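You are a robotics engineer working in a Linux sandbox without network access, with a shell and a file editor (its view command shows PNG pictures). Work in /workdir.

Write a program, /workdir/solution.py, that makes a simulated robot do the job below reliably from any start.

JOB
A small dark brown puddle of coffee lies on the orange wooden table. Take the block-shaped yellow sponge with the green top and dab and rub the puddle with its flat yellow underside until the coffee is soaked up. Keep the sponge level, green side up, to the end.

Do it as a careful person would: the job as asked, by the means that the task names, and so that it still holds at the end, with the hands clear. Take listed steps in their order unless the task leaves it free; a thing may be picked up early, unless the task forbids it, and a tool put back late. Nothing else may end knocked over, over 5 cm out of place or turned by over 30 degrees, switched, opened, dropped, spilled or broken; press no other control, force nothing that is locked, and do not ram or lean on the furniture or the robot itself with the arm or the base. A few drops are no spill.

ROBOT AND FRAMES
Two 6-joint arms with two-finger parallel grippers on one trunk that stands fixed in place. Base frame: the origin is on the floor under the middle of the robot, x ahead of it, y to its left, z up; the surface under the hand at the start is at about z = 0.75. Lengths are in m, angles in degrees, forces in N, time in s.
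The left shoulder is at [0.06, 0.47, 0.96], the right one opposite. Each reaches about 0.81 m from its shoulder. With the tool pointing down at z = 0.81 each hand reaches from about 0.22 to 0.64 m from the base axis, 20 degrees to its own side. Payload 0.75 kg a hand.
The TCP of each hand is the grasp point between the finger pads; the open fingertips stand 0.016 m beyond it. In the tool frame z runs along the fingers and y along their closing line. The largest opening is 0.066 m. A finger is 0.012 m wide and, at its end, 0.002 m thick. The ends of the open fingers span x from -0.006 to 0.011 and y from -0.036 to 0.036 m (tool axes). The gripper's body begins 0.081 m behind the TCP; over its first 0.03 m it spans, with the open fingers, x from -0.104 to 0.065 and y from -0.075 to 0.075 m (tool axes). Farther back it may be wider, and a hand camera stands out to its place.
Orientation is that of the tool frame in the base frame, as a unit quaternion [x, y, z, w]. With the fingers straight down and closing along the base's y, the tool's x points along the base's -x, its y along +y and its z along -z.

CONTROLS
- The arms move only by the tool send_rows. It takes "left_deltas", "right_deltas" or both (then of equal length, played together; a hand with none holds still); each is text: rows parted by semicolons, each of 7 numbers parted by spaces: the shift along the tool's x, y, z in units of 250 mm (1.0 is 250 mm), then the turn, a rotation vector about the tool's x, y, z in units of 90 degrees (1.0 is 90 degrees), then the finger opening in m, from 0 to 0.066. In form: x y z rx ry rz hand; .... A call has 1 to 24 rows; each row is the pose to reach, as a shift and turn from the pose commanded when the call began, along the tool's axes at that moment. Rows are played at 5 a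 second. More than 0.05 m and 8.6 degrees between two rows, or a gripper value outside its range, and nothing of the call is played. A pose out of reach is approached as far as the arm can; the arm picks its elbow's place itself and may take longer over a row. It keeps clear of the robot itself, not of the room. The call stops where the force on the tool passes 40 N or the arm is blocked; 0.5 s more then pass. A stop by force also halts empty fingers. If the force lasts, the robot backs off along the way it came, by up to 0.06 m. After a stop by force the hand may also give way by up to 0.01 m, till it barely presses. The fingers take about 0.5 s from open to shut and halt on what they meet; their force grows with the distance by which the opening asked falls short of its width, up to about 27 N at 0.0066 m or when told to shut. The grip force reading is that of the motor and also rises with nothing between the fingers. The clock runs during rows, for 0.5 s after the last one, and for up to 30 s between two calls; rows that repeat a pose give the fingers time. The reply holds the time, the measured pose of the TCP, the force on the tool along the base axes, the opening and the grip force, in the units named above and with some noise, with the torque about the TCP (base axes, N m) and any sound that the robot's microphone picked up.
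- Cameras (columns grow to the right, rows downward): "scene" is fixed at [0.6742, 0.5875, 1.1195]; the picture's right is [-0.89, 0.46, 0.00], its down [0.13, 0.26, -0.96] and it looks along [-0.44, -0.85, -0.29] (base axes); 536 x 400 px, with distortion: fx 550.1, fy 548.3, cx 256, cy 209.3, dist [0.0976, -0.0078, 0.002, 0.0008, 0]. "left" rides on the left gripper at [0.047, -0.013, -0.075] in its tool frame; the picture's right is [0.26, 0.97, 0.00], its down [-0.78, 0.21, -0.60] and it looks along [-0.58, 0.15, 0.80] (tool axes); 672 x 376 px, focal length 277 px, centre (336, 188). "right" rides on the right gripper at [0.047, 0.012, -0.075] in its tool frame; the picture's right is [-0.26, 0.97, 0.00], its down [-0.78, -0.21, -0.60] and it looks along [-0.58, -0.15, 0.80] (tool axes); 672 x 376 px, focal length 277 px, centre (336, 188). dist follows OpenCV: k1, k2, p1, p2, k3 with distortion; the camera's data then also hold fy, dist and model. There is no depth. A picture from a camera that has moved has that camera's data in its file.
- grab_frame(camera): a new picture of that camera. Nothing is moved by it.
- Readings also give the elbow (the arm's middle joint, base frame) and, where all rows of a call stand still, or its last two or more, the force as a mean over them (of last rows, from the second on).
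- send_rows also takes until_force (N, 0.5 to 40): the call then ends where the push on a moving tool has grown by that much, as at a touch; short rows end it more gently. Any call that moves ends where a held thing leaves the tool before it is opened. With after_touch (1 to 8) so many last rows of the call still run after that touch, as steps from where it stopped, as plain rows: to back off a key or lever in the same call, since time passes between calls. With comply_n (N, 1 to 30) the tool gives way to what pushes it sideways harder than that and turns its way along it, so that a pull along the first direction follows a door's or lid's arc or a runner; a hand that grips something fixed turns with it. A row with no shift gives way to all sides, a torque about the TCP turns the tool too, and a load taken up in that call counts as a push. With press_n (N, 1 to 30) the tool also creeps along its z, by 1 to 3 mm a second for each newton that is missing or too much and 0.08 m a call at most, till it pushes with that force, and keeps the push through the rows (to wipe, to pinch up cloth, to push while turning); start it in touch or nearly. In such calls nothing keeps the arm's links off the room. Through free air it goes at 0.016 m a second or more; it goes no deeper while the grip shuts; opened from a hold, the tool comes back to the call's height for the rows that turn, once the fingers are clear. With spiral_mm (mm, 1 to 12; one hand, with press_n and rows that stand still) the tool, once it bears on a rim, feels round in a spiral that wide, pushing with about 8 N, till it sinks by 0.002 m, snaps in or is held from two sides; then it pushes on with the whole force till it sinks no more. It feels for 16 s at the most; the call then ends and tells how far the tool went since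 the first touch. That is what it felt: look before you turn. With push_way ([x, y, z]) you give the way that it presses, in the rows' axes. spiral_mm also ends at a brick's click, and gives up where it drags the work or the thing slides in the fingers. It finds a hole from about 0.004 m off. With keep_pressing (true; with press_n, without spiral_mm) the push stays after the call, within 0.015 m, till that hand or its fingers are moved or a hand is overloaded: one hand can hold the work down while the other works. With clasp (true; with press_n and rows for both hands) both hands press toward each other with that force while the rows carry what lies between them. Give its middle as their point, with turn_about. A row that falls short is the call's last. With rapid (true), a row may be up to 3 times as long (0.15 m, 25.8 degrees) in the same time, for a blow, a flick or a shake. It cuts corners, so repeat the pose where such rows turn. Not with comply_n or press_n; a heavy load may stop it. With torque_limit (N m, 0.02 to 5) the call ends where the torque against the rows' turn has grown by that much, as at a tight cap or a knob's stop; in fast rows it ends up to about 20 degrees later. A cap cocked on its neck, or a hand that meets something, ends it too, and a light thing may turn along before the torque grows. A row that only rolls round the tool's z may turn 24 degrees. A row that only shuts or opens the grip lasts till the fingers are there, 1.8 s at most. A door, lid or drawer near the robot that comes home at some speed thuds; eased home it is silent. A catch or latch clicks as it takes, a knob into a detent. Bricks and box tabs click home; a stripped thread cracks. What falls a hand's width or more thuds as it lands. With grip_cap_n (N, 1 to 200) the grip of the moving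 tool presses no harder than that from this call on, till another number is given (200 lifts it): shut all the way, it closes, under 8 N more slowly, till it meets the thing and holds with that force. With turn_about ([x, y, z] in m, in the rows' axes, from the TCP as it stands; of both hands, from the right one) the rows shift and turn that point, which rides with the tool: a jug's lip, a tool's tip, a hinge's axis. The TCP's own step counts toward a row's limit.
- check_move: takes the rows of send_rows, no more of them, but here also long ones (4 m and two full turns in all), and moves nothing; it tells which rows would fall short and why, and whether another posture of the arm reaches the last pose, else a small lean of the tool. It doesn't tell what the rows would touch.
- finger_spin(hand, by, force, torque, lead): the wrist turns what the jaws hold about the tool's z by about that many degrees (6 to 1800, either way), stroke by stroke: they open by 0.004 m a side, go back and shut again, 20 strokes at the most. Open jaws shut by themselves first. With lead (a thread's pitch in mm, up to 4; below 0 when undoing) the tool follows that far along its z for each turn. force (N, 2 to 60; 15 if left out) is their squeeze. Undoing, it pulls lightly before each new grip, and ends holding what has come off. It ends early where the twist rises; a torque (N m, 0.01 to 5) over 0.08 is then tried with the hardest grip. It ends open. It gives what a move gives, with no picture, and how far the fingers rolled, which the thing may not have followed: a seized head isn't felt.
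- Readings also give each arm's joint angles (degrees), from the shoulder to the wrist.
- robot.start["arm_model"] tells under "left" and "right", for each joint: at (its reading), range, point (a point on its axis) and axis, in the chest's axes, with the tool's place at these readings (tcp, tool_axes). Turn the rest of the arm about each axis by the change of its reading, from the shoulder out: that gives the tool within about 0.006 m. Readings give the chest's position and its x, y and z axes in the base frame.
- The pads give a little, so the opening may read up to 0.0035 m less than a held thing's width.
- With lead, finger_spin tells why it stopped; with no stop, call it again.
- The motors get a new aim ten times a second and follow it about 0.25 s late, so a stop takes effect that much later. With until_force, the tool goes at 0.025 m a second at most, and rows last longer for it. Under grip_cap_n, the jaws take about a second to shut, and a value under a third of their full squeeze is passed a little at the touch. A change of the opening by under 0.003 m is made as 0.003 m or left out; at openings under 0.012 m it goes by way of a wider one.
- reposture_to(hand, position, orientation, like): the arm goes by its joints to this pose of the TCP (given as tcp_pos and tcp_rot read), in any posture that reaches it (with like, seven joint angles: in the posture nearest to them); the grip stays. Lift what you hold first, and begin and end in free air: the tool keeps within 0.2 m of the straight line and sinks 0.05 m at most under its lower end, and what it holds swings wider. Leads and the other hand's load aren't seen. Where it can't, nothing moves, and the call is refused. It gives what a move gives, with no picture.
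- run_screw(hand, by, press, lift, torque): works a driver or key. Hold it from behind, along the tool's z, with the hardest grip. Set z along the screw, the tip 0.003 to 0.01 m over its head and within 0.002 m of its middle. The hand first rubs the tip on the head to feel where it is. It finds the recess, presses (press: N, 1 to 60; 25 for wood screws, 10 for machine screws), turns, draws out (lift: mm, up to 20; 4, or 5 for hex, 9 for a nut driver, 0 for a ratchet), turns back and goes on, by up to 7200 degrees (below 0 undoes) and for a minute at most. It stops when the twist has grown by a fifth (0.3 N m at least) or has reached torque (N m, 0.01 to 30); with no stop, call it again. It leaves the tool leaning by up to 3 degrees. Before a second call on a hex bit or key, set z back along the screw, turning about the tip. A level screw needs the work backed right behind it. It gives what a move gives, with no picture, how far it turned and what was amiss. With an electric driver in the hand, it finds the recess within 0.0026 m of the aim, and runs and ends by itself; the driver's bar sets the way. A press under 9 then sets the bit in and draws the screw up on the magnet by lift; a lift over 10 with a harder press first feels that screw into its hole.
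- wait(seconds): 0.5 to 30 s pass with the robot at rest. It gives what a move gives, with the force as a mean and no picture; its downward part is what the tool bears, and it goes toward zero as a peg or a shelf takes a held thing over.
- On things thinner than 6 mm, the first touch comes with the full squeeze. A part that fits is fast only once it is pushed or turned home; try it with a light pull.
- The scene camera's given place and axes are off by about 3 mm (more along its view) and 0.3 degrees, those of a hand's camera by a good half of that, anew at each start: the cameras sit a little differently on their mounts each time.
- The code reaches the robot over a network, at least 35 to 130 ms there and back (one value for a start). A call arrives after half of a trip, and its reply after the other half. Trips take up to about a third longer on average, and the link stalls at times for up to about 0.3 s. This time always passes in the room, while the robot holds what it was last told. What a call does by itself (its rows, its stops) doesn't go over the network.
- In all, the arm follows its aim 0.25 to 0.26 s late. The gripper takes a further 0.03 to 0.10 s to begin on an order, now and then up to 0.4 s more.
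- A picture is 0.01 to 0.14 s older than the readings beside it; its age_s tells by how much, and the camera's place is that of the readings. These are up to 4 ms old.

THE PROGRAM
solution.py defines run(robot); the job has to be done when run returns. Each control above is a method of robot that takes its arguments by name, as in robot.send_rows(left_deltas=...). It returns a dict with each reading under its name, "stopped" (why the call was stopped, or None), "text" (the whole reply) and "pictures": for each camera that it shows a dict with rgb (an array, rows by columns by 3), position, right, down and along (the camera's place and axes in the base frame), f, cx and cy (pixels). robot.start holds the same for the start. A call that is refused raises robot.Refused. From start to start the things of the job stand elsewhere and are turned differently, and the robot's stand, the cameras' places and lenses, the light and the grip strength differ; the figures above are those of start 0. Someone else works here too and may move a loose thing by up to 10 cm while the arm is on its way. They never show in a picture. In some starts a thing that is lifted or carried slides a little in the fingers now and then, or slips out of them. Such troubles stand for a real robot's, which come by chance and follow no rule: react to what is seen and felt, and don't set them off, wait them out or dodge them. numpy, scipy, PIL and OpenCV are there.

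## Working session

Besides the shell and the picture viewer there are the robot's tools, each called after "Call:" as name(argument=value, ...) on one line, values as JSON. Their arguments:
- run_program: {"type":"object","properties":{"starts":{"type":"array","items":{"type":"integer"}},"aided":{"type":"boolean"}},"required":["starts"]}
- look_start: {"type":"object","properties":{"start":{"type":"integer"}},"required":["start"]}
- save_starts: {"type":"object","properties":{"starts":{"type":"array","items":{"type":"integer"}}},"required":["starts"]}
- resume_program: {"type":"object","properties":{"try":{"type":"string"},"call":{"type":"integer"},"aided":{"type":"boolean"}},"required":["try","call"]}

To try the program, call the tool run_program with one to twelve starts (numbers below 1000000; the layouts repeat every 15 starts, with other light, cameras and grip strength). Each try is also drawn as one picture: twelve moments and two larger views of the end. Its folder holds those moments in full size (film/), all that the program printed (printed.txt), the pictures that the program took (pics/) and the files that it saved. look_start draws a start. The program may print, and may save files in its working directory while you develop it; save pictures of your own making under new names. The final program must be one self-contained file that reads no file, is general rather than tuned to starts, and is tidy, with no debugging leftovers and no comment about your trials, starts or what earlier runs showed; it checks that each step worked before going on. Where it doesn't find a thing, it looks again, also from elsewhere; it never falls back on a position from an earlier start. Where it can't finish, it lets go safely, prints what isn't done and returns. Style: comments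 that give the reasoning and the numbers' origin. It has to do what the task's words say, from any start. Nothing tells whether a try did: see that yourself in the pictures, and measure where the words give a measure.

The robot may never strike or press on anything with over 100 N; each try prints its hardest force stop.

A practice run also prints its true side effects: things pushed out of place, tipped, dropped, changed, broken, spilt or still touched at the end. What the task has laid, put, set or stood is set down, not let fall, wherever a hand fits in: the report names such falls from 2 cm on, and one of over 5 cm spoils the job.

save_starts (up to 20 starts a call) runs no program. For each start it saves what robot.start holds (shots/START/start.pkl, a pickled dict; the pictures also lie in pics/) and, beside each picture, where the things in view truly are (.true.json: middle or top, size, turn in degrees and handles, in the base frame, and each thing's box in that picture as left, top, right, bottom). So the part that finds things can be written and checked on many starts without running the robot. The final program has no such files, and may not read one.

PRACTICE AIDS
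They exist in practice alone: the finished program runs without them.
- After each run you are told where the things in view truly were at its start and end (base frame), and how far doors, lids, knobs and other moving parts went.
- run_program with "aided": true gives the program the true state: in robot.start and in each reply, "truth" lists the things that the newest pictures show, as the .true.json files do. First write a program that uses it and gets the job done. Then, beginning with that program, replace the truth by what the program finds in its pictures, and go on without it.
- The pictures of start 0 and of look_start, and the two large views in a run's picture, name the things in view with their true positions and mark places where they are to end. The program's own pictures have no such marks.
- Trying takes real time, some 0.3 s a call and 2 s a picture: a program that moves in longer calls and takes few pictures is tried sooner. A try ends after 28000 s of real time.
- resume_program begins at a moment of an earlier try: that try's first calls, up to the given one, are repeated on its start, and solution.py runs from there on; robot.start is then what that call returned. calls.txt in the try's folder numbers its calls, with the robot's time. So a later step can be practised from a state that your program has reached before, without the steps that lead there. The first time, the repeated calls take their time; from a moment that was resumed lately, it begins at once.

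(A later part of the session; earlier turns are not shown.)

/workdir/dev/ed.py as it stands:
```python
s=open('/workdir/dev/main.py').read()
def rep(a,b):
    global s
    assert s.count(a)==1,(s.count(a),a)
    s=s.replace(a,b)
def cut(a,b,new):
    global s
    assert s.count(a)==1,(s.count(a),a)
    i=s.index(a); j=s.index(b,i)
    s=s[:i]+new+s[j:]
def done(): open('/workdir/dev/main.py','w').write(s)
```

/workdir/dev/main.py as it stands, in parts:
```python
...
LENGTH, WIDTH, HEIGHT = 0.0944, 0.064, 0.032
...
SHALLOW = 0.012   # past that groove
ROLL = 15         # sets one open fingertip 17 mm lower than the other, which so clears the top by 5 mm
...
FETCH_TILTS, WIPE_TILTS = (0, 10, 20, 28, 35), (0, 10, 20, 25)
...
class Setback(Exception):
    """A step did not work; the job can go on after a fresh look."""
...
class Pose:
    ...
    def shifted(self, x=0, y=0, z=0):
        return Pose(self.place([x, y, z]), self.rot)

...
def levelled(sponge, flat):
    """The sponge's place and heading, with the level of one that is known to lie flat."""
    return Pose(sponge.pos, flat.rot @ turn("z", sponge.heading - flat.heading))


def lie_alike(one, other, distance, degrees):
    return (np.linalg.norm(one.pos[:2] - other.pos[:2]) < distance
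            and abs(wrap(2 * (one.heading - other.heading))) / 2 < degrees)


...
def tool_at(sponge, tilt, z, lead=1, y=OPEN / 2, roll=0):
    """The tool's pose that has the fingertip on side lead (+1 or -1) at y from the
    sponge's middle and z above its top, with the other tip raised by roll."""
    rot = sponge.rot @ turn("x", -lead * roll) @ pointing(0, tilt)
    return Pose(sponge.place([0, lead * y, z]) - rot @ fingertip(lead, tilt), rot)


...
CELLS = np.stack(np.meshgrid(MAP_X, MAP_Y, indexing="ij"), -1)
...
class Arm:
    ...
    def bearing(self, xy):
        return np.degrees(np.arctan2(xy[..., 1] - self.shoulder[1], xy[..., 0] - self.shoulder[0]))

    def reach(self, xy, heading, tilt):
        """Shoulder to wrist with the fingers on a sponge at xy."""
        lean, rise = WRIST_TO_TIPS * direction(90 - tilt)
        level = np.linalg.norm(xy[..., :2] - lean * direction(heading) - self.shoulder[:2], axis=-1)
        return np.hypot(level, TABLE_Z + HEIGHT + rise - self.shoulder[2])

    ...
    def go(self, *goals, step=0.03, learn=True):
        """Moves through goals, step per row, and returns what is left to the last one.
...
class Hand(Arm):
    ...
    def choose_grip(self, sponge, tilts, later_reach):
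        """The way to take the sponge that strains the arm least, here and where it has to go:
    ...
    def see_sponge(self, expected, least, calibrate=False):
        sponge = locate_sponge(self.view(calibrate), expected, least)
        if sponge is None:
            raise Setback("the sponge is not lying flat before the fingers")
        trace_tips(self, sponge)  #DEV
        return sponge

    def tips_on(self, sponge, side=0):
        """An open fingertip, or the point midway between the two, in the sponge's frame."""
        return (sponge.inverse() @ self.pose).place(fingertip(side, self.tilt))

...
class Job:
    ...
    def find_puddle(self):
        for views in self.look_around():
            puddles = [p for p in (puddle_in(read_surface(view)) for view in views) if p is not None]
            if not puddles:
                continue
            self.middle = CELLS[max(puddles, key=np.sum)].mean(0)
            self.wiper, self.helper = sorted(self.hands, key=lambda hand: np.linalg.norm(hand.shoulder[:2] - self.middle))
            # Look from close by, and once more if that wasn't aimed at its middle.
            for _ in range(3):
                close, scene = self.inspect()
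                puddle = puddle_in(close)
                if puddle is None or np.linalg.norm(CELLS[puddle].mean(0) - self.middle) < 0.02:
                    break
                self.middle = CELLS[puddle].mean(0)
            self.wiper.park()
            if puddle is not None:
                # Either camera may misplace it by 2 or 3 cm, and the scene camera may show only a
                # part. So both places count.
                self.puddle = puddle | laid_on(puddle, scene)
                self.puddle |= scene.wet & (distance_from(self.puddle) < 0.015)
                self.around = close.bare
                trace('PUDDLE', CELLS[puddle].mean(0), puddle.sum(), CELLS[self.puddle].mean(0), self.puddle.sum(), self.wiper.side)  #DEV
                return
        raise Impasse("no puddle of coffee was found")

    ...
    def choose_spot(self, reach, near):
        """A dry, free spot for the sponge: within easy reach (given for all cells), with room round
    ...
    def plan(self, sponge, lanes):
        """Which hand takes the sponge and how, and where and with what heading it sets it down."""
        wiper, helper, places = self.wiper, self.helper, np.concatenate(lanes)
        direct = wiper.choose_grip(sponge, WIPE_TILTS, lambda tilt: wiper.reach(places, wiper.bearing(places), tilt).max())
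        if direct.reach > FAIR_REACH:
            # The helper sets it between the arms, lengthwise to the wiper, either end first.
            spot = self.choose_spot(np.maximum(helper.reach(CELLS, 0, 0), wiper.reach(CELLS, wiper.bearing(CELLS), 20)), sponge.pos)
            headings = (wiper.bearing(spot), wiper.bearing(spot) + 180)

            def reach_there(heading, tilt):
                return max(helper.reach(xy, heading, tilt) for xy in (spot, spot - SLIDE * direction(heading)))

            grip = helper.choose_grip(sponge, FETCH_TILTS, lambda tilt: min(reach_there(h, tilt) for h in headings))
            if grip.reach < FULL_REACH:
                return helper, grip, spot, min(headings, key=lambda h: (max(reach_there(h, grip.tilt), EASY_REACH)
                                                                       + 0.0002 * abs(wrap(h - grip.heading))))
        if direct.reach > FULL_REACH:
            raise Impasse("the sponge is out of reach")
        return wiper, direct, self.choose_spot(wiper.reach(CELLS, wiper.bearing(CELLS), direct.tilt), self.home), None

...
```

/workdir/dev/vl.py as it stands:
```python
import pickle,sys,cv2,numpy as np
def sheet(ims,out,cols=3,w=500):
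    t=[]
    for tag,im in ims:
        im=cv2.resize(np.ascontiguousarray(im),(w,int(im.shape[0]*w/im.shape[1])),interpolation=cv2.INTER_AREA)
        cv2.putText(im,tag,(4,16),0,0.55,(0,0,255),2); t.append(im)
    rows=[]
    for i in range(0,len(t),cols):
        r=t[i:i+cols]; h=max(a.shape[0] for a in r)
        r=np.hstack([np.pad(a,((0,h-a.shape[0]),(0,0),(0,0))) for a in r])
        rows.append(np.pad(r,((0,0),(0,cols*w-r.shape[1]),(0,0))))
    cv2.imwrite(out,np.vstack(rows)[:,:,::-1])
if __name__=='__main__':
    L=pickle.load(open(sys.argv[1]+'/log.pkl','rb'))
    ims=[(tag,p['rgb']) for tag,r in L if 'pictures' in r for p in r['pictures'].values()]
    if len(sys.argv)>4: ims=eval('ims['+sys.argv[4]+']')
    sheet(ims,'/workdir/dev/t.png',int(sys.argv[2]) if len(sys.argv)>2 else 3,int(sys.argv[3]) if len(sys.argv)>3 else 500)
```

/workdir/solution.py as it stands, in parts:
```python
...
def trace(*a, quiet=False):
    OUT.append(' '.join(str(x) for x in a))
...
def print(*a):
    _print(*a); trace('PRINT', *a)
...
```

Call:
run_program(starts=[28,27,39])

```text
start 28: the program ran to its end; ended at 633 s after 556 calls; force stops 0; side effects: none; picture: runs/027_start28/film.png
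truly, at the start (base frame, m): sponge middle [0.401, -0.058, 0.766]; cleaning dish middle [0.34, -0.33, 0.763], turned -180.0 degrees; front right bare motor middle [0.612, -0.084, 0.771], turned to -0.0 degrees (shut 0.0, open 360.0); front left bare motor middle [0.663, -0.242, 0.771], turned to 0.0 degrees (shut 0.0, open 360.0); bare quadcopter middle [0.716, -0.138, 0.78], turned -162.0 degrees
truly, at the end (base frame, m): sponge middle [0.422, 0.042, 0.766]; cleaning dish middle [0.34, -0.33, 0.763], turned -180.0 degrees; front right bare motor middle [0.612, -0.084, 0.771], turned to -0.0 degrees (shut 0.0, open 360.0); third head strap link middle [0.67, 0.111, 0.762], turned to -0.0 degrees (shut -60.0, open 60.0); toothbrush middle [0.28, -0.48, 0.758], turned -85.0 degrees; second head strap link middle [0.683, 0.082, 0.762], turned to -0.0 degrees (shut -60.0, open 60.0); pliers middle [0.372, -0.48, 0.758], turned -100.0 degrees; fourth head strap link middle [0.691, 0.137, 0.762], turned to -0.0 degrees (shut -60.0, open 60.0); first head strap link middle [0.709, 0.066, 0.762], turned to -0.0 degrees (shut -60.0, open 60.0); spiral cable wrap middle [0.708, 0.098, 0.756], turned 112.0 degrees; fifth head strap link middle [0.726, 0.143, 0.762], turned to -0.0 degrees (shut -60.0, open 60.0); sixth head strap link middle [0.758, 0.139, 0.762], turned to -0.0 degrees (shut -60.0, open 60.0); rear right bare motor middle [0.754, -0.037, 0.771], turned to -0.0 degrees (shut 0.0, open 360.0); bare quadcopter middle [0.716, -0.138, 0.78], turned -162.0 degrees; seventh head strap link middle [0.788, 0.149, 0.761], turned to -0.0 degrees (shut -60.0, open 60.0); front left bare motor middle [0.663, -0.242, 0.771], turned to 0.0 degrees (shut 0.0, open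 360.0)
truly, parts that move: front right bare motor turns from 0 (shut) to 360 (open) degrees: -0 at the start, -0 to -0 on the way, -0 at the end; front left bare motor turns from 0 (shut) to 360 (open) degrees: 0 at the start, 0 to 0 on the way, 0 at the end; third head strap link turns from -60 (shut) to 60 (open) degrees: -0 at the start, -0 to -0 on the way, -0 at the end; fourth head strap link turns from -60 (shut) to 60 (open) degrees: -0 at the start, -0 to -0 on the way, -0 at the end; second head strap link turns from -60 (shut) to 60 (open) degrees: -0 at the start, -0 to -0 on the way, -0 at the end; fifth head strap link turns from -60 (shut) to 60 (open) degrees: -0 at the start, -0 to -0 on the way, -0 at the end; first head strap link turns from -60 (shut) to 60 (open) degrees: -0 at the start, -0 to -0 on the way, -0 at the end; sixth head strap link turns from -60 (shut) to 60 (open) degrees: -0 at the start, -0 to -0 on the way, -0 at the end

start 27: the program ran to its end; ended at 691 s after 563 calls; force stops 0; side effects: none; picture: runs/027_start27/film.png
truly, at the start (base frame, m): sponge middle [0.32, -0.197, 0.766]; cleaning dish middle [0.39, -0.38, 0.763], turned 180.0 degrees; pliers middle [0.422, -0.53, 0.758], turned -100.0 degrees; toothbrush middle [0.33, -0.53, 0.758], turned -85.0 degrees; front right bare motor middle [0.662, -0.134, 0.771], turned to -0.0 degrees (shut 0.0, open 360.0); front left bare motor middle [0.713, -0.292, 0.771], turned to 0.0 degrees (shut 0.0, open 360.0); bare quadcopter middle [0.765, -0.188, 0.78], turned -162.0 degrees; third head strap link middle [0.72, 0.06, 0.762], turned to -0.0 degrees (shut -60.0, open 60.0)
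truly, at the end (base frame, m): sponge middle [0.379, 0.079, 0.766]; cleaning dish middle [0.39, -0.38, 0.763], turned 180.0 degrees; toothbrush middle [0.33, -0.53, 0.758], turned -85.0 degrees; pliers middle [0.422, -0.53, 0.758], turned -100.0 degrees; third head strap link middle [0.72, 0.06, 0.762], turned to -0.0 degrees (shut -60.0, open 60.0); fourth head strap link middle [0.741, 0.086, 0.762], turned to -0.0 degrees (shut -60.0, open 60.0); second head strap link middle [0.733, 0.031, 0.762], turned to -0.0 degrees (shut -60.0, open 60.0); front right bare motor middle [0.662, -0.134, 0.771], turned to -0.0 degrees (shut 0.0, open 360.0); spiral cable wrap middle [0.758, 0.048, 0.756], turned 112.0 degrees; first head strap link middle [0.759, 0.016, 0.762], turned to -0.0 degrees (shut -60.0, open 60.0); fifth head strap link middle [0.776, 0.093, 0.762], turned to -0.0 degrees (shut -60.0, open 60.0)
truly, parts that move: front right bare motor turns from 0 (shut) to 360 (open) degrees: -0 at the start, -0 to -0 on the way, -0 at the end; front left bare motor turns from 0 (shut) to 360 (open) degrees: 0 at the start, 0 to 0 on the way, 0 at the end; third head strap link turns from -60 (shut) to 60 (open) degrees: -0 at the start, -0 to -0 on the way, -0 at the end; fourth head strap link turns from -60 (shut) to 60 (open) degrees: -0 at the start, -0 to -0 on the way, -0 at the end; second head strap link turns from -60 (shut) to 60 (open) degrees: -0 at the start, -0 to -0 on the way, -0 at the end; first head strap link turns from -60 (shut) to 60 (open) degrees: -0 at the start, -0 to -0 on the way, -0 at the end; fifth head strap link turns from -60 (shut) to 60 (open) degrees: -0 at the start, -0 to -0 on the way, -0 at the end; sixth head strap link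 turns from -60 (shut) to 60 (open) degrees: -0 at the start, -0 to -0 on the way, -0 at the end

start 39: the program ran to its end; ended at 630 s after 542 calls; force stops 0; side effects: none; picture: runs/027_start39/film.png
truly, at the start (base frame, m): sponge middle [0.335, -0.162, 0.766]; cleaning dish middle [0.34, -0.38, 0.763], turned 180.0 degrees; front right bare motor middle [0.612, -0.134, 0.771], turned to -0.0 degrees (shut 0.0, open 360.0); front left bare motor middle [0.663, -0.292, 0.771], turned to 0.0 degrees (shut 0.0, open 360.0); pliers middle [0.372, -0.53, 0.758], turned -100.0 degrees; bare quadcopter middle [0.715, -0.188, 0.78], turned -162.0 degrees; rear right bare motor middle [0.754, -0.088, 0.771], turned to -0.0 degrees (shut 0.0, open 360.0); rear left bare motor middle [0.806, -0.246, 0.771], turned to 0.0 degrees (shut 0.0, open 360.0); second head strap link middle [0.683, 0.031, 0.762], turned to -0.0 degrees (shut -60.0, open 60.0); first head strap link middle [0.709, 0.016, 0.762], turned to -0.0 degrees (shut -60.0, open 60.0); third head strap link middle [0.67, 0.06, 0.762], turned to -0.0 degrees (shut -60.0, open 60.0)
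truly, at the end (base frame, m): sponge middle [0.374, 0.019, 0.766]; cleaning dish middle [0.34, -0.38, 0.763], turned 180.0 degrees; front right bare motor middle [0.612, -0.134, 0.771], turned to -0.0 degrees (shut 0.0, open 360.0); third head strap link middle [0.67, 0.06, 0.762], turned to -0.0 degrees (shut -60.0, open 60.0); second head strap link middle [0.683, 0.031, 0.762], turned to -0.0 degrees (shut -60.0, open 60.0); fourth head strap link middle [0.691, 0.086, 0.762], turned to -0.0 degrees (shut -60.0, open 60.0); first head strap link middle [0.709, 0.016, 0.762], turned to -0.0 degrees (shut -60.0, open 60.0); spiral cable wrap middle [0.708, 0.048, 0.756], turned 112.0 degrees; fifth head strap link middle [0.726, 0.093, 0.762], turned to -0.0 degrees (shut -60.0, open 60.0); front left bare motor middle [0.663, -0.292, 0.771], turned to 0.0 degrees (shut 0.0, open 360.0)
truly, parts that move: front right bare motor turns from 0 (shut) to 360 (open) degrees: -0 at the start, -0 to -0 on the way, -0 at the end; front left bare motor turns from 0 (shut) to 360 (open) degrees: 0 at the start, 0 to 0 on the way, 0 at the end; rear right bare motor turns from 0 (shut) to 360 (open) degrees: -0 at the start, -0 to -0 on the way, -0 at the end; rear left bare motor turns from 0 (shut) to 360 (open) degrees: 0 at the start, 0 to 0 on the way, 0 at the end; second head strap link turns from -60 (shut) to 60 (open) degrees: -0 at the start, -0 to -0 on the way, -0 at the end; first head strap link turns from -60 (shut) to 60 (open) degrees: -0 at the start, -0 to -0 on the way, -0 at the end; third head strap link turns from -60 (shut) to 60 (open) degrees: -0 at the start, -0 to -0 on the way, -0 at the end; fourth head strap link turns from -60 (shut) to 60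 (open) degrees: -0 at the start, -0 to -0 on the way, -0 at the end
```

```bash
cd /workdir/dev; for s in 28 27 39; do echo == $s; grep -hE 'CYCLE|PRINT|PUSHED' ../runs/027_start$s/out.txt | sed 's/PUSHED/P/; s/CYCLE/=>/' | tr '\n' ' '; echo; done; python st2.py '027_*'; python flag.py ../runs/027_* | cut -c1-250 | head -20; python chk.py ../runs/027_*
```

```text
== 28
P 32.0 -12.9 P 31.4 -11.0 => .. drag 5 P 31.4 -12.8 => ..U.U.U.U. drag 3 P 31.6 -12.3 => .. drag 3 P 31.7 -11.9 => .. drag 2 P 32.1 -12.3 => .. drag 3 P 32.1 -13.2 => .. drag 2 P 32.1 -11.7 => .. drag 1 P 31.2 -10.2 => .. drag 5 P 32.2 -12.4 => ..U.U.U.U. drag 8 P 31.7 -13.7 => .. drag 8 P 31.8 -12.2 => ..U.U.U.U. drag 12 P 32.1 -12.4 => .. drag 4 
== 27
P 32.4 -11.4 P 32.1 -11.4 P 31.9 -12.7 => .. drag 4 P 31.6 -10.6 => .. drag 3 P 31.7 -11.5 => .. drag 7 P 32.0 -13.1 => .. drag 8 P 31.1 -10.9 => .. drag 0 P 31.6 -11.4 => .. drag 4 P 32.0 -10.6 => .. drag 4 P 31.7 -12.1 => .. drag 4 P 32.2 -13.0 => .. drag 8 P 32.1 -11.9 => .. drag 3 P 32.1 -13.3 => .. drag 4 P 31.9 -11.1 => .. drag 5 
== 39
P 32.0 -11.1 P 32.1 -12.0 P 31.9 -11.5 => .. drag 10 P 32.6 -12.4 => .. drag 5 P 31.7 -13.2 => .. drag 8 P 32.1 -13.8 => .. drag 10 P 32.3 -12.8 => .. drag 9 P 31.7 -13.2 => .. drag 7 P 31.6 -12.1 => .. drag 10 P 31.6 -13.4 => .. drag 5 P 31.3 -11.3 => .. drag 7 P 31.7 -12.7 => .. drag 5 P 32.1 -11.2 => .. drag 6 P 32.2 -13.5 => .. drag 7 
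look 0 41
   y     [0.  0.1 0.2 0.7 0.8 0.8]
   roll  [0.  0.1 0.3 1.6 2.9 4.6]
   dz    [15.8 16.7 17.2 18.9 19.9 22.1]
   top   [ 2.5  3.9  5.5  6.4  8.1 10.6]
look 1 73
   y     [0.  0.3 0.9 1.6 1.8 1.9]
   roll  [0.  0.1 0.3 1.  3.3 4.3]
   dz    [0.  0.1 0.4 1.2 4.  5.1]
   top   [-25.5 -22.8 -19.2 -11.5  -9.5  -8.1]
027_start27 [ 0.   0.8  1.3 18.9  7.5]
027_start27 [ 0.   0.2  0.2 16.9  5.5]
027_start27 [ 0.   0.   0.2 17.5  4.8]
027_start27 [ 0.   0.2  0.1 17.   6.4]
027_start27 [  2.    0.3   3.8   4.6 -21.7]
027_start27 [ 0.   0.2  0.2 17.3  5.8]
027_start27 [ 0.   0.2  0.1 17.3  4.2]
027_start27 [ 0.   0.8  0.2 16.9  6. ]
027_start27 [ 0.   0.3  0.3 17.2  5.8]
027_start27 [ 0.   0.1  0.  17.   6.4]
027_start27 [ 0.   0.1  1.  18.   5.9]
027_start27 [ 0.   0.3  0.2 16.9  3.9]
027_start27 [ 0.   0.4  1.2 18.1  6.2]
027_start27 [ 0.   0.5  1.3 18.6  5.3]
027_start27 [ 0.   0.1  0.3 16.7  5.6]
027_start28 [ 0.   0.1  0.  16.8  3.9]
027_start28 [ 0.   0.4  0.2 17.2  6.2]
027_start28 [ 0.   0.4  0.4 17.2  4.4]
027_start28 [ 0.   0.3  0.  16.8  4.5]
027_start28 [  2.    0.3   2.7   3.2 -20.9]
027_start28 [ 0.   0.2  0.3 16.9  5. ]
027_start28 [ 0.   0.2  0.1 16.8  4.5]
027_start28 [ 0.   0.5  1.5 18.6  5.4]
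027_start28 [ 0.   0.2  0.2 16.7  5. ]
027_start28 [ 0.   0.7  0.4 17.2  7. ]
027_start28 [ 0.   0.5  0.8 17.9  5.5]
027_start28 [ 0.   0.2  0.1 16.9  3.2]
027_start28 [ 0.   0.1  0.9 17.7  5.5]
027_start28 [ 0.   0.2  0.7 17.4  5. ]
027_start39 [ 0.   0.1  0.4 16.8  5.7]
027_start39 [ 0.   0.3  0.3 17.6  5.6]
027_start39 [ 0.   0.8  4.6 22.1 10.6]
027_start39 [ 0.   0.8  0.2 17.   4.6]
027_start39 [ 0.   0.1  2.  19.1  5.9]
027_start39 [ 0.   0.6  2.5 19.4  5.6]
027_start39 [ 1.   0.9  4.3  5.1 -8.1]
027_start39 [ 0.   0.6  1.6 18.5  5.7]
027_start39 [ 0.   0.3  0.2 16.7  3.5]
027_start39 [ 0.   0.1  1.9 19.3  7.2]
027_start39 [ 0.   0.2  0.3 17.   3.6]
027_start39 [ 0.   0.7  0.6 16.4  5.1]
027_start39 [ 0.   0.3  0.1 16.7  4. ]
027_start39 [ 0.   0.1  0.6 15.8  4.6]
027_start39 [ 0.   0.2  0.8 16.   2.5]
27 t=691.3 off 7 plans rl Fmax 26 slant 4 unseen 0 putback 0 lanes ['[9, 9]'] ['wet cells 0 seen 1.0']
28 t=633.2 off 31 plans rl Fmax 30 slant 4 unseen 0 putback 0 lanes ['[9, 9, 9]'] ['wet cells 0 seen 1.0']
39 t=630.3 off 2 plans rl Fmax 26 slant 6 unseen 0 putback 0 lanes ['[9, 9]'] ['wet cells 0 seen 1.0']
```

```bash
cd /workdir/dev; f=../runs/027_start28/out.txt; grep -E 'TIPS|UP|CYCLE' $f | grep -B7 'CYCLE ..U' | cut -c1-150; f=../runs/027_start39/out.txt; grep -E 'TIPS|UP|CYCLE' $f | grep -B3 -A3 -E 'rel \[ ?-?(19|20)\.' | cut -c1-150;  grep -E 'TIPS|UP|CYCLE' $f | grep -B3 -A3 -E ' -8\.1\]' | cut -c1-150
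```

```text
  TIPS [-60.4  31.8 -18. ] [-53.8 -33.8 -20. ] rel [ 1.7 -0.1  5.8] n [-0.036 -0.015  0.999]
UP
  TIPS [-61.6  32.5 -10.5] [-55.  -33.1 -12.7] rel [1.9 0.2 5.8] n [-0.037 -0.015  0.999]
UP
  TIPS [-61.8  32.5  -2.2] [-55.1 -33.1  -4.3] rel [1.9 0.2 5.8] n [-0.038 -0.017  0.999]
UP
  TIPS [-62.3  32.1   6.3] [-55.5 -33.5   4.2] rel [1.8 0.2 5.9] n [-0.038 -0.017  0.999]
CYCLE ..U.U.U.U. drag 3
--
  TIPS [-61.8  31.5 -18.1] [-55.9 -34.2 -18.8] rel [0.6 0.3 5.1] n [-0.046 -0.029  0.999]
UP
  TIPS [-61.8  31.2 -10.2] [-56.2 -34.5 -10.9] rel [0.6 0.1 4.9] n [-0.046 -0.029  0.999]
UP
  TIPS [-61.5  31.   -2.4] [-55.7 -34.7  -3. ] rel [0.5 0.2 5. ] n [-0.046 -0.031  0.998]
UP
  TIPS [-60.5  30.8   6.1] [-54.7 -34.9   5.6] rel [0.4 0.1 5. ] n [-0.047 -0.034  0.998]
CYCLE ..U.U.U.U. drag 8
--
  TIPS [-57.   33.5 -13.6] [-51.5 -32.3 -14. ] rel [ 0.4 -0.6  4.7] n [-0.047 -0.034  0.998]
UP
  TIPS [-57.5  32.8  -6.9] [-52.1 -33.   -7. ] rel [ 0.1 -0.5  4.7] n [-0.049 -0.035  0.998]
UP
  TIPS [-56.8  33.1   1.8] [-51.6 -32.7   1.5] rel [ 0.3 -0.8  4.5] n [-0.048 -0.037  0.998]
UP
  TIPS [-55.7  33.7   9.9] [-50.6 -32.1   9.7] rel [ 0.2 -1.   4.4] n [-0.048 -0.041  0.998]
CYCLE ..U.U.U.U. drag 12
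  TIPS [-68.1  33.9 -29.3] [-69.3 -32.  -27.1] rel [-1.8  0.5 -1. ] n [0.005 0.024 1.   ]
  TIPS [-29.2  28.5  38. ] [-28.9 -37.4  34.8] rel [ 2.7 -1.7  0.2] n [ 0.064 -0.003  0.998]
  TIPS [-6.5 37.4 -0.1] [ -5.3 -26.7  15.6] rel [-13.9   2.2   0.8] n [0.049 0.042 0.998]
  TIPS [ -0.1  31.9 -11.5] [  0.7 -30.3  10.6] rel [-19.5  -0.3   0.8] n [-0.016 -0.004  1.   ]
  TIPS [  0.8  32.1 -12.7] [  4.7 -33.8 -11.5] rel [-0.9 -1.7  3.4] n [0.05  0.008 0.999]
  TIPS [  3.2  31.9 -22.9] [  4.4 -34.1 -21.5] rel [-1.2 -1.7  1.1] n [0.048 0.01  0.999]
  TIPS [  1.5  32.4 -26.3] [  2.4 -33.5 -26.1] rel [-0.2 -2.1  0.8] n [0.066 0.02  0.998]
  TIPS [-35.7  29.   42.3] [-35.8 -36.9  39.3] rel [ 2.6 -4.  -0.2] n [ 0.085 -0.     0.996]
  TIPS [-7.3 38.  -2.7] [ -6.3 -26.1  12.8] rel [-13.6   2.7   0.6] n [0.062 0.039 0.997]
  TIPS [ -3.3  32.1 -13.8] [ -0.4 -30.9   5.6] rel [-17.2   0.    2.5] n [0.038 0.003 0.999]
  TIPS [ -3.3  31.9 -13.2] [  2.5 -33.6  -8.1] rel [-4.4 -1.5  5.1] n [ 0.041 -0.039  0.998]
  TIPS [ -2.4  32.5 -21.4] [  0.  -33.4 -20.4] rel [-0.8 -1.3  2.1] n [0.07  0.012 0.997]
  TIPS [ -2.2  33.3 -22.1] [ -0.2 -32.7 -21.4] rel [-0.6 -2.   1.7] n [0.063 0.021 0.998]
  TIPS [-62.9  33.8 -24.2] [-64.7 -32.2 -23. ] rel [-1.1 -1.  -1.6] n [0.054 0.025 0.998]
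```

```bash
cd /workdir/dev; cat build.sh; sh build.sh final; cd ..; grep -n -i 'DEV\|trace\|start [0-9]\|trial\|run [0-9]' solution.py; python -m pyflakes solution.py 2>&1 | head; awk 'length>120{print FILENAME": "FNR": "length}' solution.py; wc -l solution.py; sed -n '/def straddle/,/def take/p;/^def run/,$p' solution.py
```

```text
cd /workdir/dev
if [ "$1" = final ]; then grep -v '#DEV' main.py > ../solution.py; else cat main.py devtools.py > ../solution.py; fi
cat main.py devtools.py > sol.py
python -c "import ast;ast.parse(open('../solution.py').read())"
python3.13: No module named pyflakes
solution.py: 806: 122
solution.py: 882: 123
solution.py: 885: 132
980 solution.py
    def straddle(self, sponge):
        """Brings a finger down each side of the sponge. With 1 mm to spare a side, going straight
        down would catch an edge and tip it. So one finger goes down first, well clear, and
        pushes the sponge a little; that puts the other just past the far edge."""
        # The wrist leans to the first finger's side: toward the shoulder, for reach.
        lead = np.sign(sponge.rot[:, 1] @ (self.shoulder - sponge.pos)) or 1
        clear = WIDTH / 2 + 0.006

        def at(y, z, roll=ROLL):
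            return tool_at(sponge, self.tilt, z, lead, y, roll)

        # The readings' error changes with the posture: aim anew till the sponge lies as expected.
        for _ in range(3):
            for z in (0.020, 0.010, 0.004):  # short steps, in which the sag is learnt
                self.go(at(clear, z))
            expected, sponge = sponge, self.see_sponge(sponge, 0.25)
            if lie_alike(sponge, expected, 0.008, 5):
                break
            if not lie_alike(sponge, expected, 0.03, 15):
                raise Setback("the sponge has been moved")
        else:
            raise Setback("the sponge does not lie still")
        self.go(at(clear, -0.003))
        for _ in range(3):
            if abs(self.go(at(clear, -SHALLOW))[2]) < 0.002:
                break
        # Push by 3 mm, till the finger is seen to touch the sponge under the groove.
        for _ in range(3):
            self.go(at(WIDTH / 2 - 0.003, -SHALLOW), step=0.003)
            self.sponge = sponge
            seen = self.see_sponge(sponge, 0.25)
            _, y, z = self.tips_on(seen, lead)
            sponge = levelled(seen, sponge)
            if lead * y < WIDTH / 2 + 0.001 and abs(z + SHALLOW) < 0.002:
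                break
        # Roll upright; slowly, as the joints lag unequally and the tips would sway. Push 2 mm more with each
        # third, to stay in touch, and sink, since the readings drift by up to 4 mm in the roll.
        for third, sink in ((1, 0), (2, 0.002), (3, 0.004)):
            self.go(at(WIDTH / 2 - 0.001 - 0.002 * third, -SHALLOW - sink, ROLL * (1 - third / 3)),
                    step=0.003, learn=False)
        self.sponge = sponge.shifted(y=-lead * 0.008)

        # A finger caught on the edge would dent the outline or tilt the sponge. One that only rubs
        # does so a little too, so the level stays the one seen before the touch.
        for _ in range(4):
            seen = self.see_sponge(self.sponge, 0.25)
            x, y, z = self.tips_on(seen)
            if abs(y) > CENTRED or abs(x) > 0.02 or seen.rot[:, 2] @ sponge.rot[:, 2] < np.cos(np.radians(6)):
                raise Setback("the sponge is not squarely between the fingers")
            self.sponge = levelled(seen, sponge)
            if abs(z + DEPTH) < 0.0035:
                return
            for depth in ((z - DEPTH) / 2, -DEPTH):
                self.go(tool_at(self.sponge.shifted(x=x, y=y), self.tilt, depth), step=0.004)
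        raise Setback("the fingers did not get down beside the sponge")

    def take(self, sponge):
def run(robot):
    job = Job(robot)
    try:
        job.do()
        print("The coffee is soaked up; the sponge lies level and the hands are clear.")
    except Impasse as why:
        job.let_go()
        print(f"Not done: {why}. The coffee is {'' if job.dry else 'not '}soaked up.")
```

View /workdir/dev/t.png

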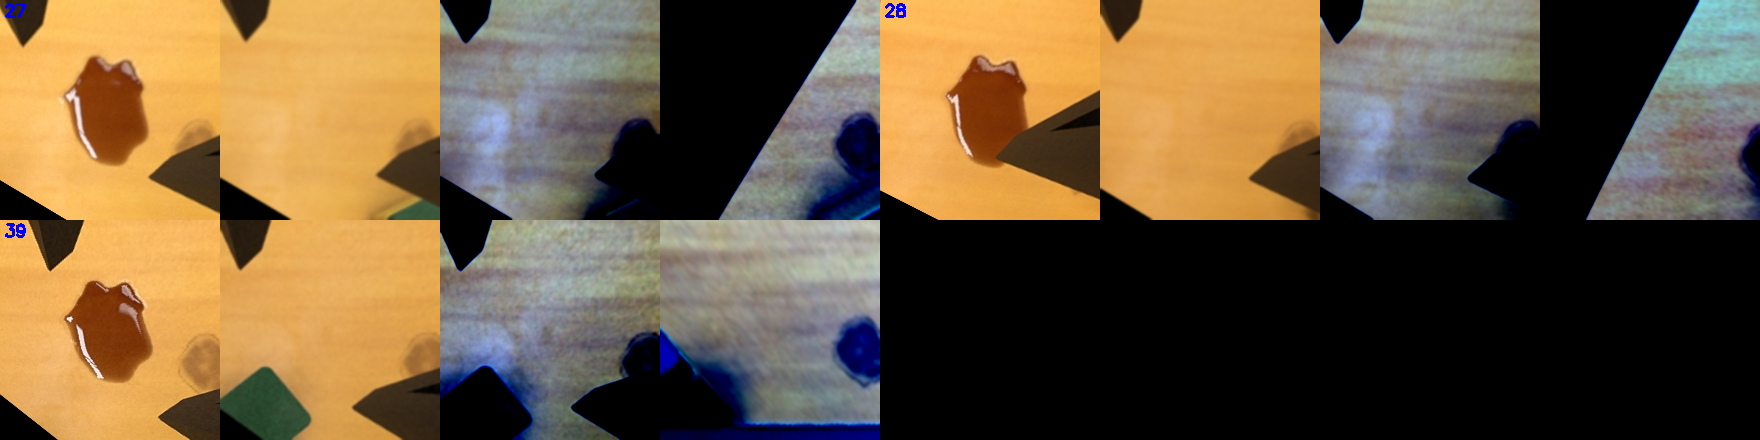

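```bash
cd /workdir/dev; cat > /tmp/p.py <<'EOF'
import sys; sys.path.insert(0,'/workdir/dev')
from ed import *; import ed
cut("    def straddle(self, sponge):", "        # A finger caught on the edge would dent", '''    def touch_side(self, sponge, lead):
        """With the hand rolled, brings the finger on side lead down well clear of the sponge, and then
        against its side. Returns the sponge's pose as that leaves it."""
        clear = WIDTH / 2 + 0.006

        def at(y, z):
            return tool_at(sponge, self.tilt, z, lead, y, ROLL)

        # The readings' error changes with the posture: aim anew till the sponge lies as expected.
        for _ in range(3):
            for z in (0.020, 0.010, 0.004):  # short steps, in which the sag is learnt
                self.go(at(clear, z))
            expected, sponge = sponge, self.see_sponge(sponge, 0.25)
            if lie_alike(sponge, expected, 0.008, 5):
                break
            if not lie_alike(sponge, expected, 0.03, 15):
                raise Setback("the sponge has been moved")
        else:
            raise Setback("the sponge does not lie still")
        self.sponge = sponge
        self.go(at(clear, -0.003))
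        for _ in range(3):
            if abs(self.go(at(clear, -SHALLOW))[2]) < 0.002:
                break
        # Push by 3 mm, till the finger is seen to touch the sponge under the groove.
        for _ in range(3):
            self.go(at(WIDTH / 2 - 0.003, -SHALLOW), step=0.003)
            seen = self.see_sponge(sponge, 0.25)
            _, y, z = self.tips_on(seen, lead)
            sponge = levelled(seen, sponge)
            trace('PUSHED', round(lead * y * 1000, 1), round(z * 1000, 1))  #DEV
            if lead * y < WIDTH / 2 + 0.001 and abs(z + SHALLOW) < 0.002:
                break
        return sponge

    def straddle(self, sponge):
        """Brings a finger down each side of the sponge. With 1 mm to spare a side, going straight down
        would catch an edge and tip it. So one finger touches its side first; that puts the other just
        past the far edge."""
        # The wrist leans to the first finger's side: toward the shoulder, for reach.
        lead = np.sign(sponge.rot[:, 1] @ (self.shoulder - sponge.pos)) or 1
        sponge = self.touch_side(sponge, lead)
        # Roll upright; slowly, as the joints lag unequally and the tips would sway. Push on, to stay in
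        # touch, and sink, since the readings drift by up to 4 mm in the roll.
        for roll, push, sink in ((ROLL * 2 / 3, 0.003, 0), (ROLL / 3, 0.005, 0.002), (0, 0.007, 0.004)):
            self.go(tool_at(sponge, self.tilt, -SHALLOW - sink, lead, WIDTH / 2 - push, roll), step=0.003, learn=False)
        self.sponge = sponge.shifted(y=-lead * push)

''')
rep("""            self.wiper, self.helper = sorted(self.hands, key=lambda hand: np.linalg.norm(hand.shoulder[:2] - self.middle))
""","""            self.wiper, self.helper = sorted(self.hands, key=lambda h: np.linalg.norm(h.shoulder[:2] - self.middle))
""")
rep("""        direct = wiper.choose_grip(sponge, WIPE_TILTS, lambda tilt: wiper.reach(places, wiper.bearing(places), tilt).max())
""","""        direct = wiper.choose_grip(sponge, WIPE_TILTS,
                                   lambda tilt: wiper.reach(places, wiper.bearing(places), tilt).max())
""")
rep("""            spot = self.choose_spot(np.maximum(helper.reach(CELLS, 0, 0), wiper.reach(CELLS, wiper.bearing(CELLS), 20)), sponge.pos)
""","""            both = np.maximum(helper.reach(CELLS, 0, 0), wiper.reach(CELLS, wiper.bearing(CELLS), 20))
            spot = self.choose_spot(both, sponge.pos)
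""")
ed.done()
EOF
python /tmp/p.py; cp main.py main_028.py; sh build.sh final; cd ..; awk 'length>120{print FILENAME": "FNR": "length}' solution.py; python - <<'EOF'
import ast,builtins,re
src=open('/workdir/solution.py').read(); t=ast.parse(src)
names=[n.id for n in ast.walk(t) if isinstance(n,ast.Name) and isinstance(n.ctx,ast.Load)]+[n.attr for n in ast.walk(t) if isinstance(n,ast.Attribute)]
defs=[n.name for n in ast.walk(t) if isinstance(n,(ast.FunctionDef,ast.ClassDef))]+[n.id for n in ast.walk(t) if isinstance(n,ast.Name) and isinstance(n.ctx,ast.Store)]
print('unused',sorted({d for d in defs if d not in names and not d.startswith('_')}))
args=[a.arg for n in ast.walk(t) if isinstance(n,ast.arguments) for a in n.args]
print('undefined',sorted({n.id for n in ast.walk(t) if isinstance(n,ast.Name) and n.id not in defs+args+dir(builtins)}))
EOF
```

```text
unused ['run']
undefined ['Rotation', 'cv2', 'learn', 'least_squares', 'namedtuple', 'ndimage', 'np', 'why']
```

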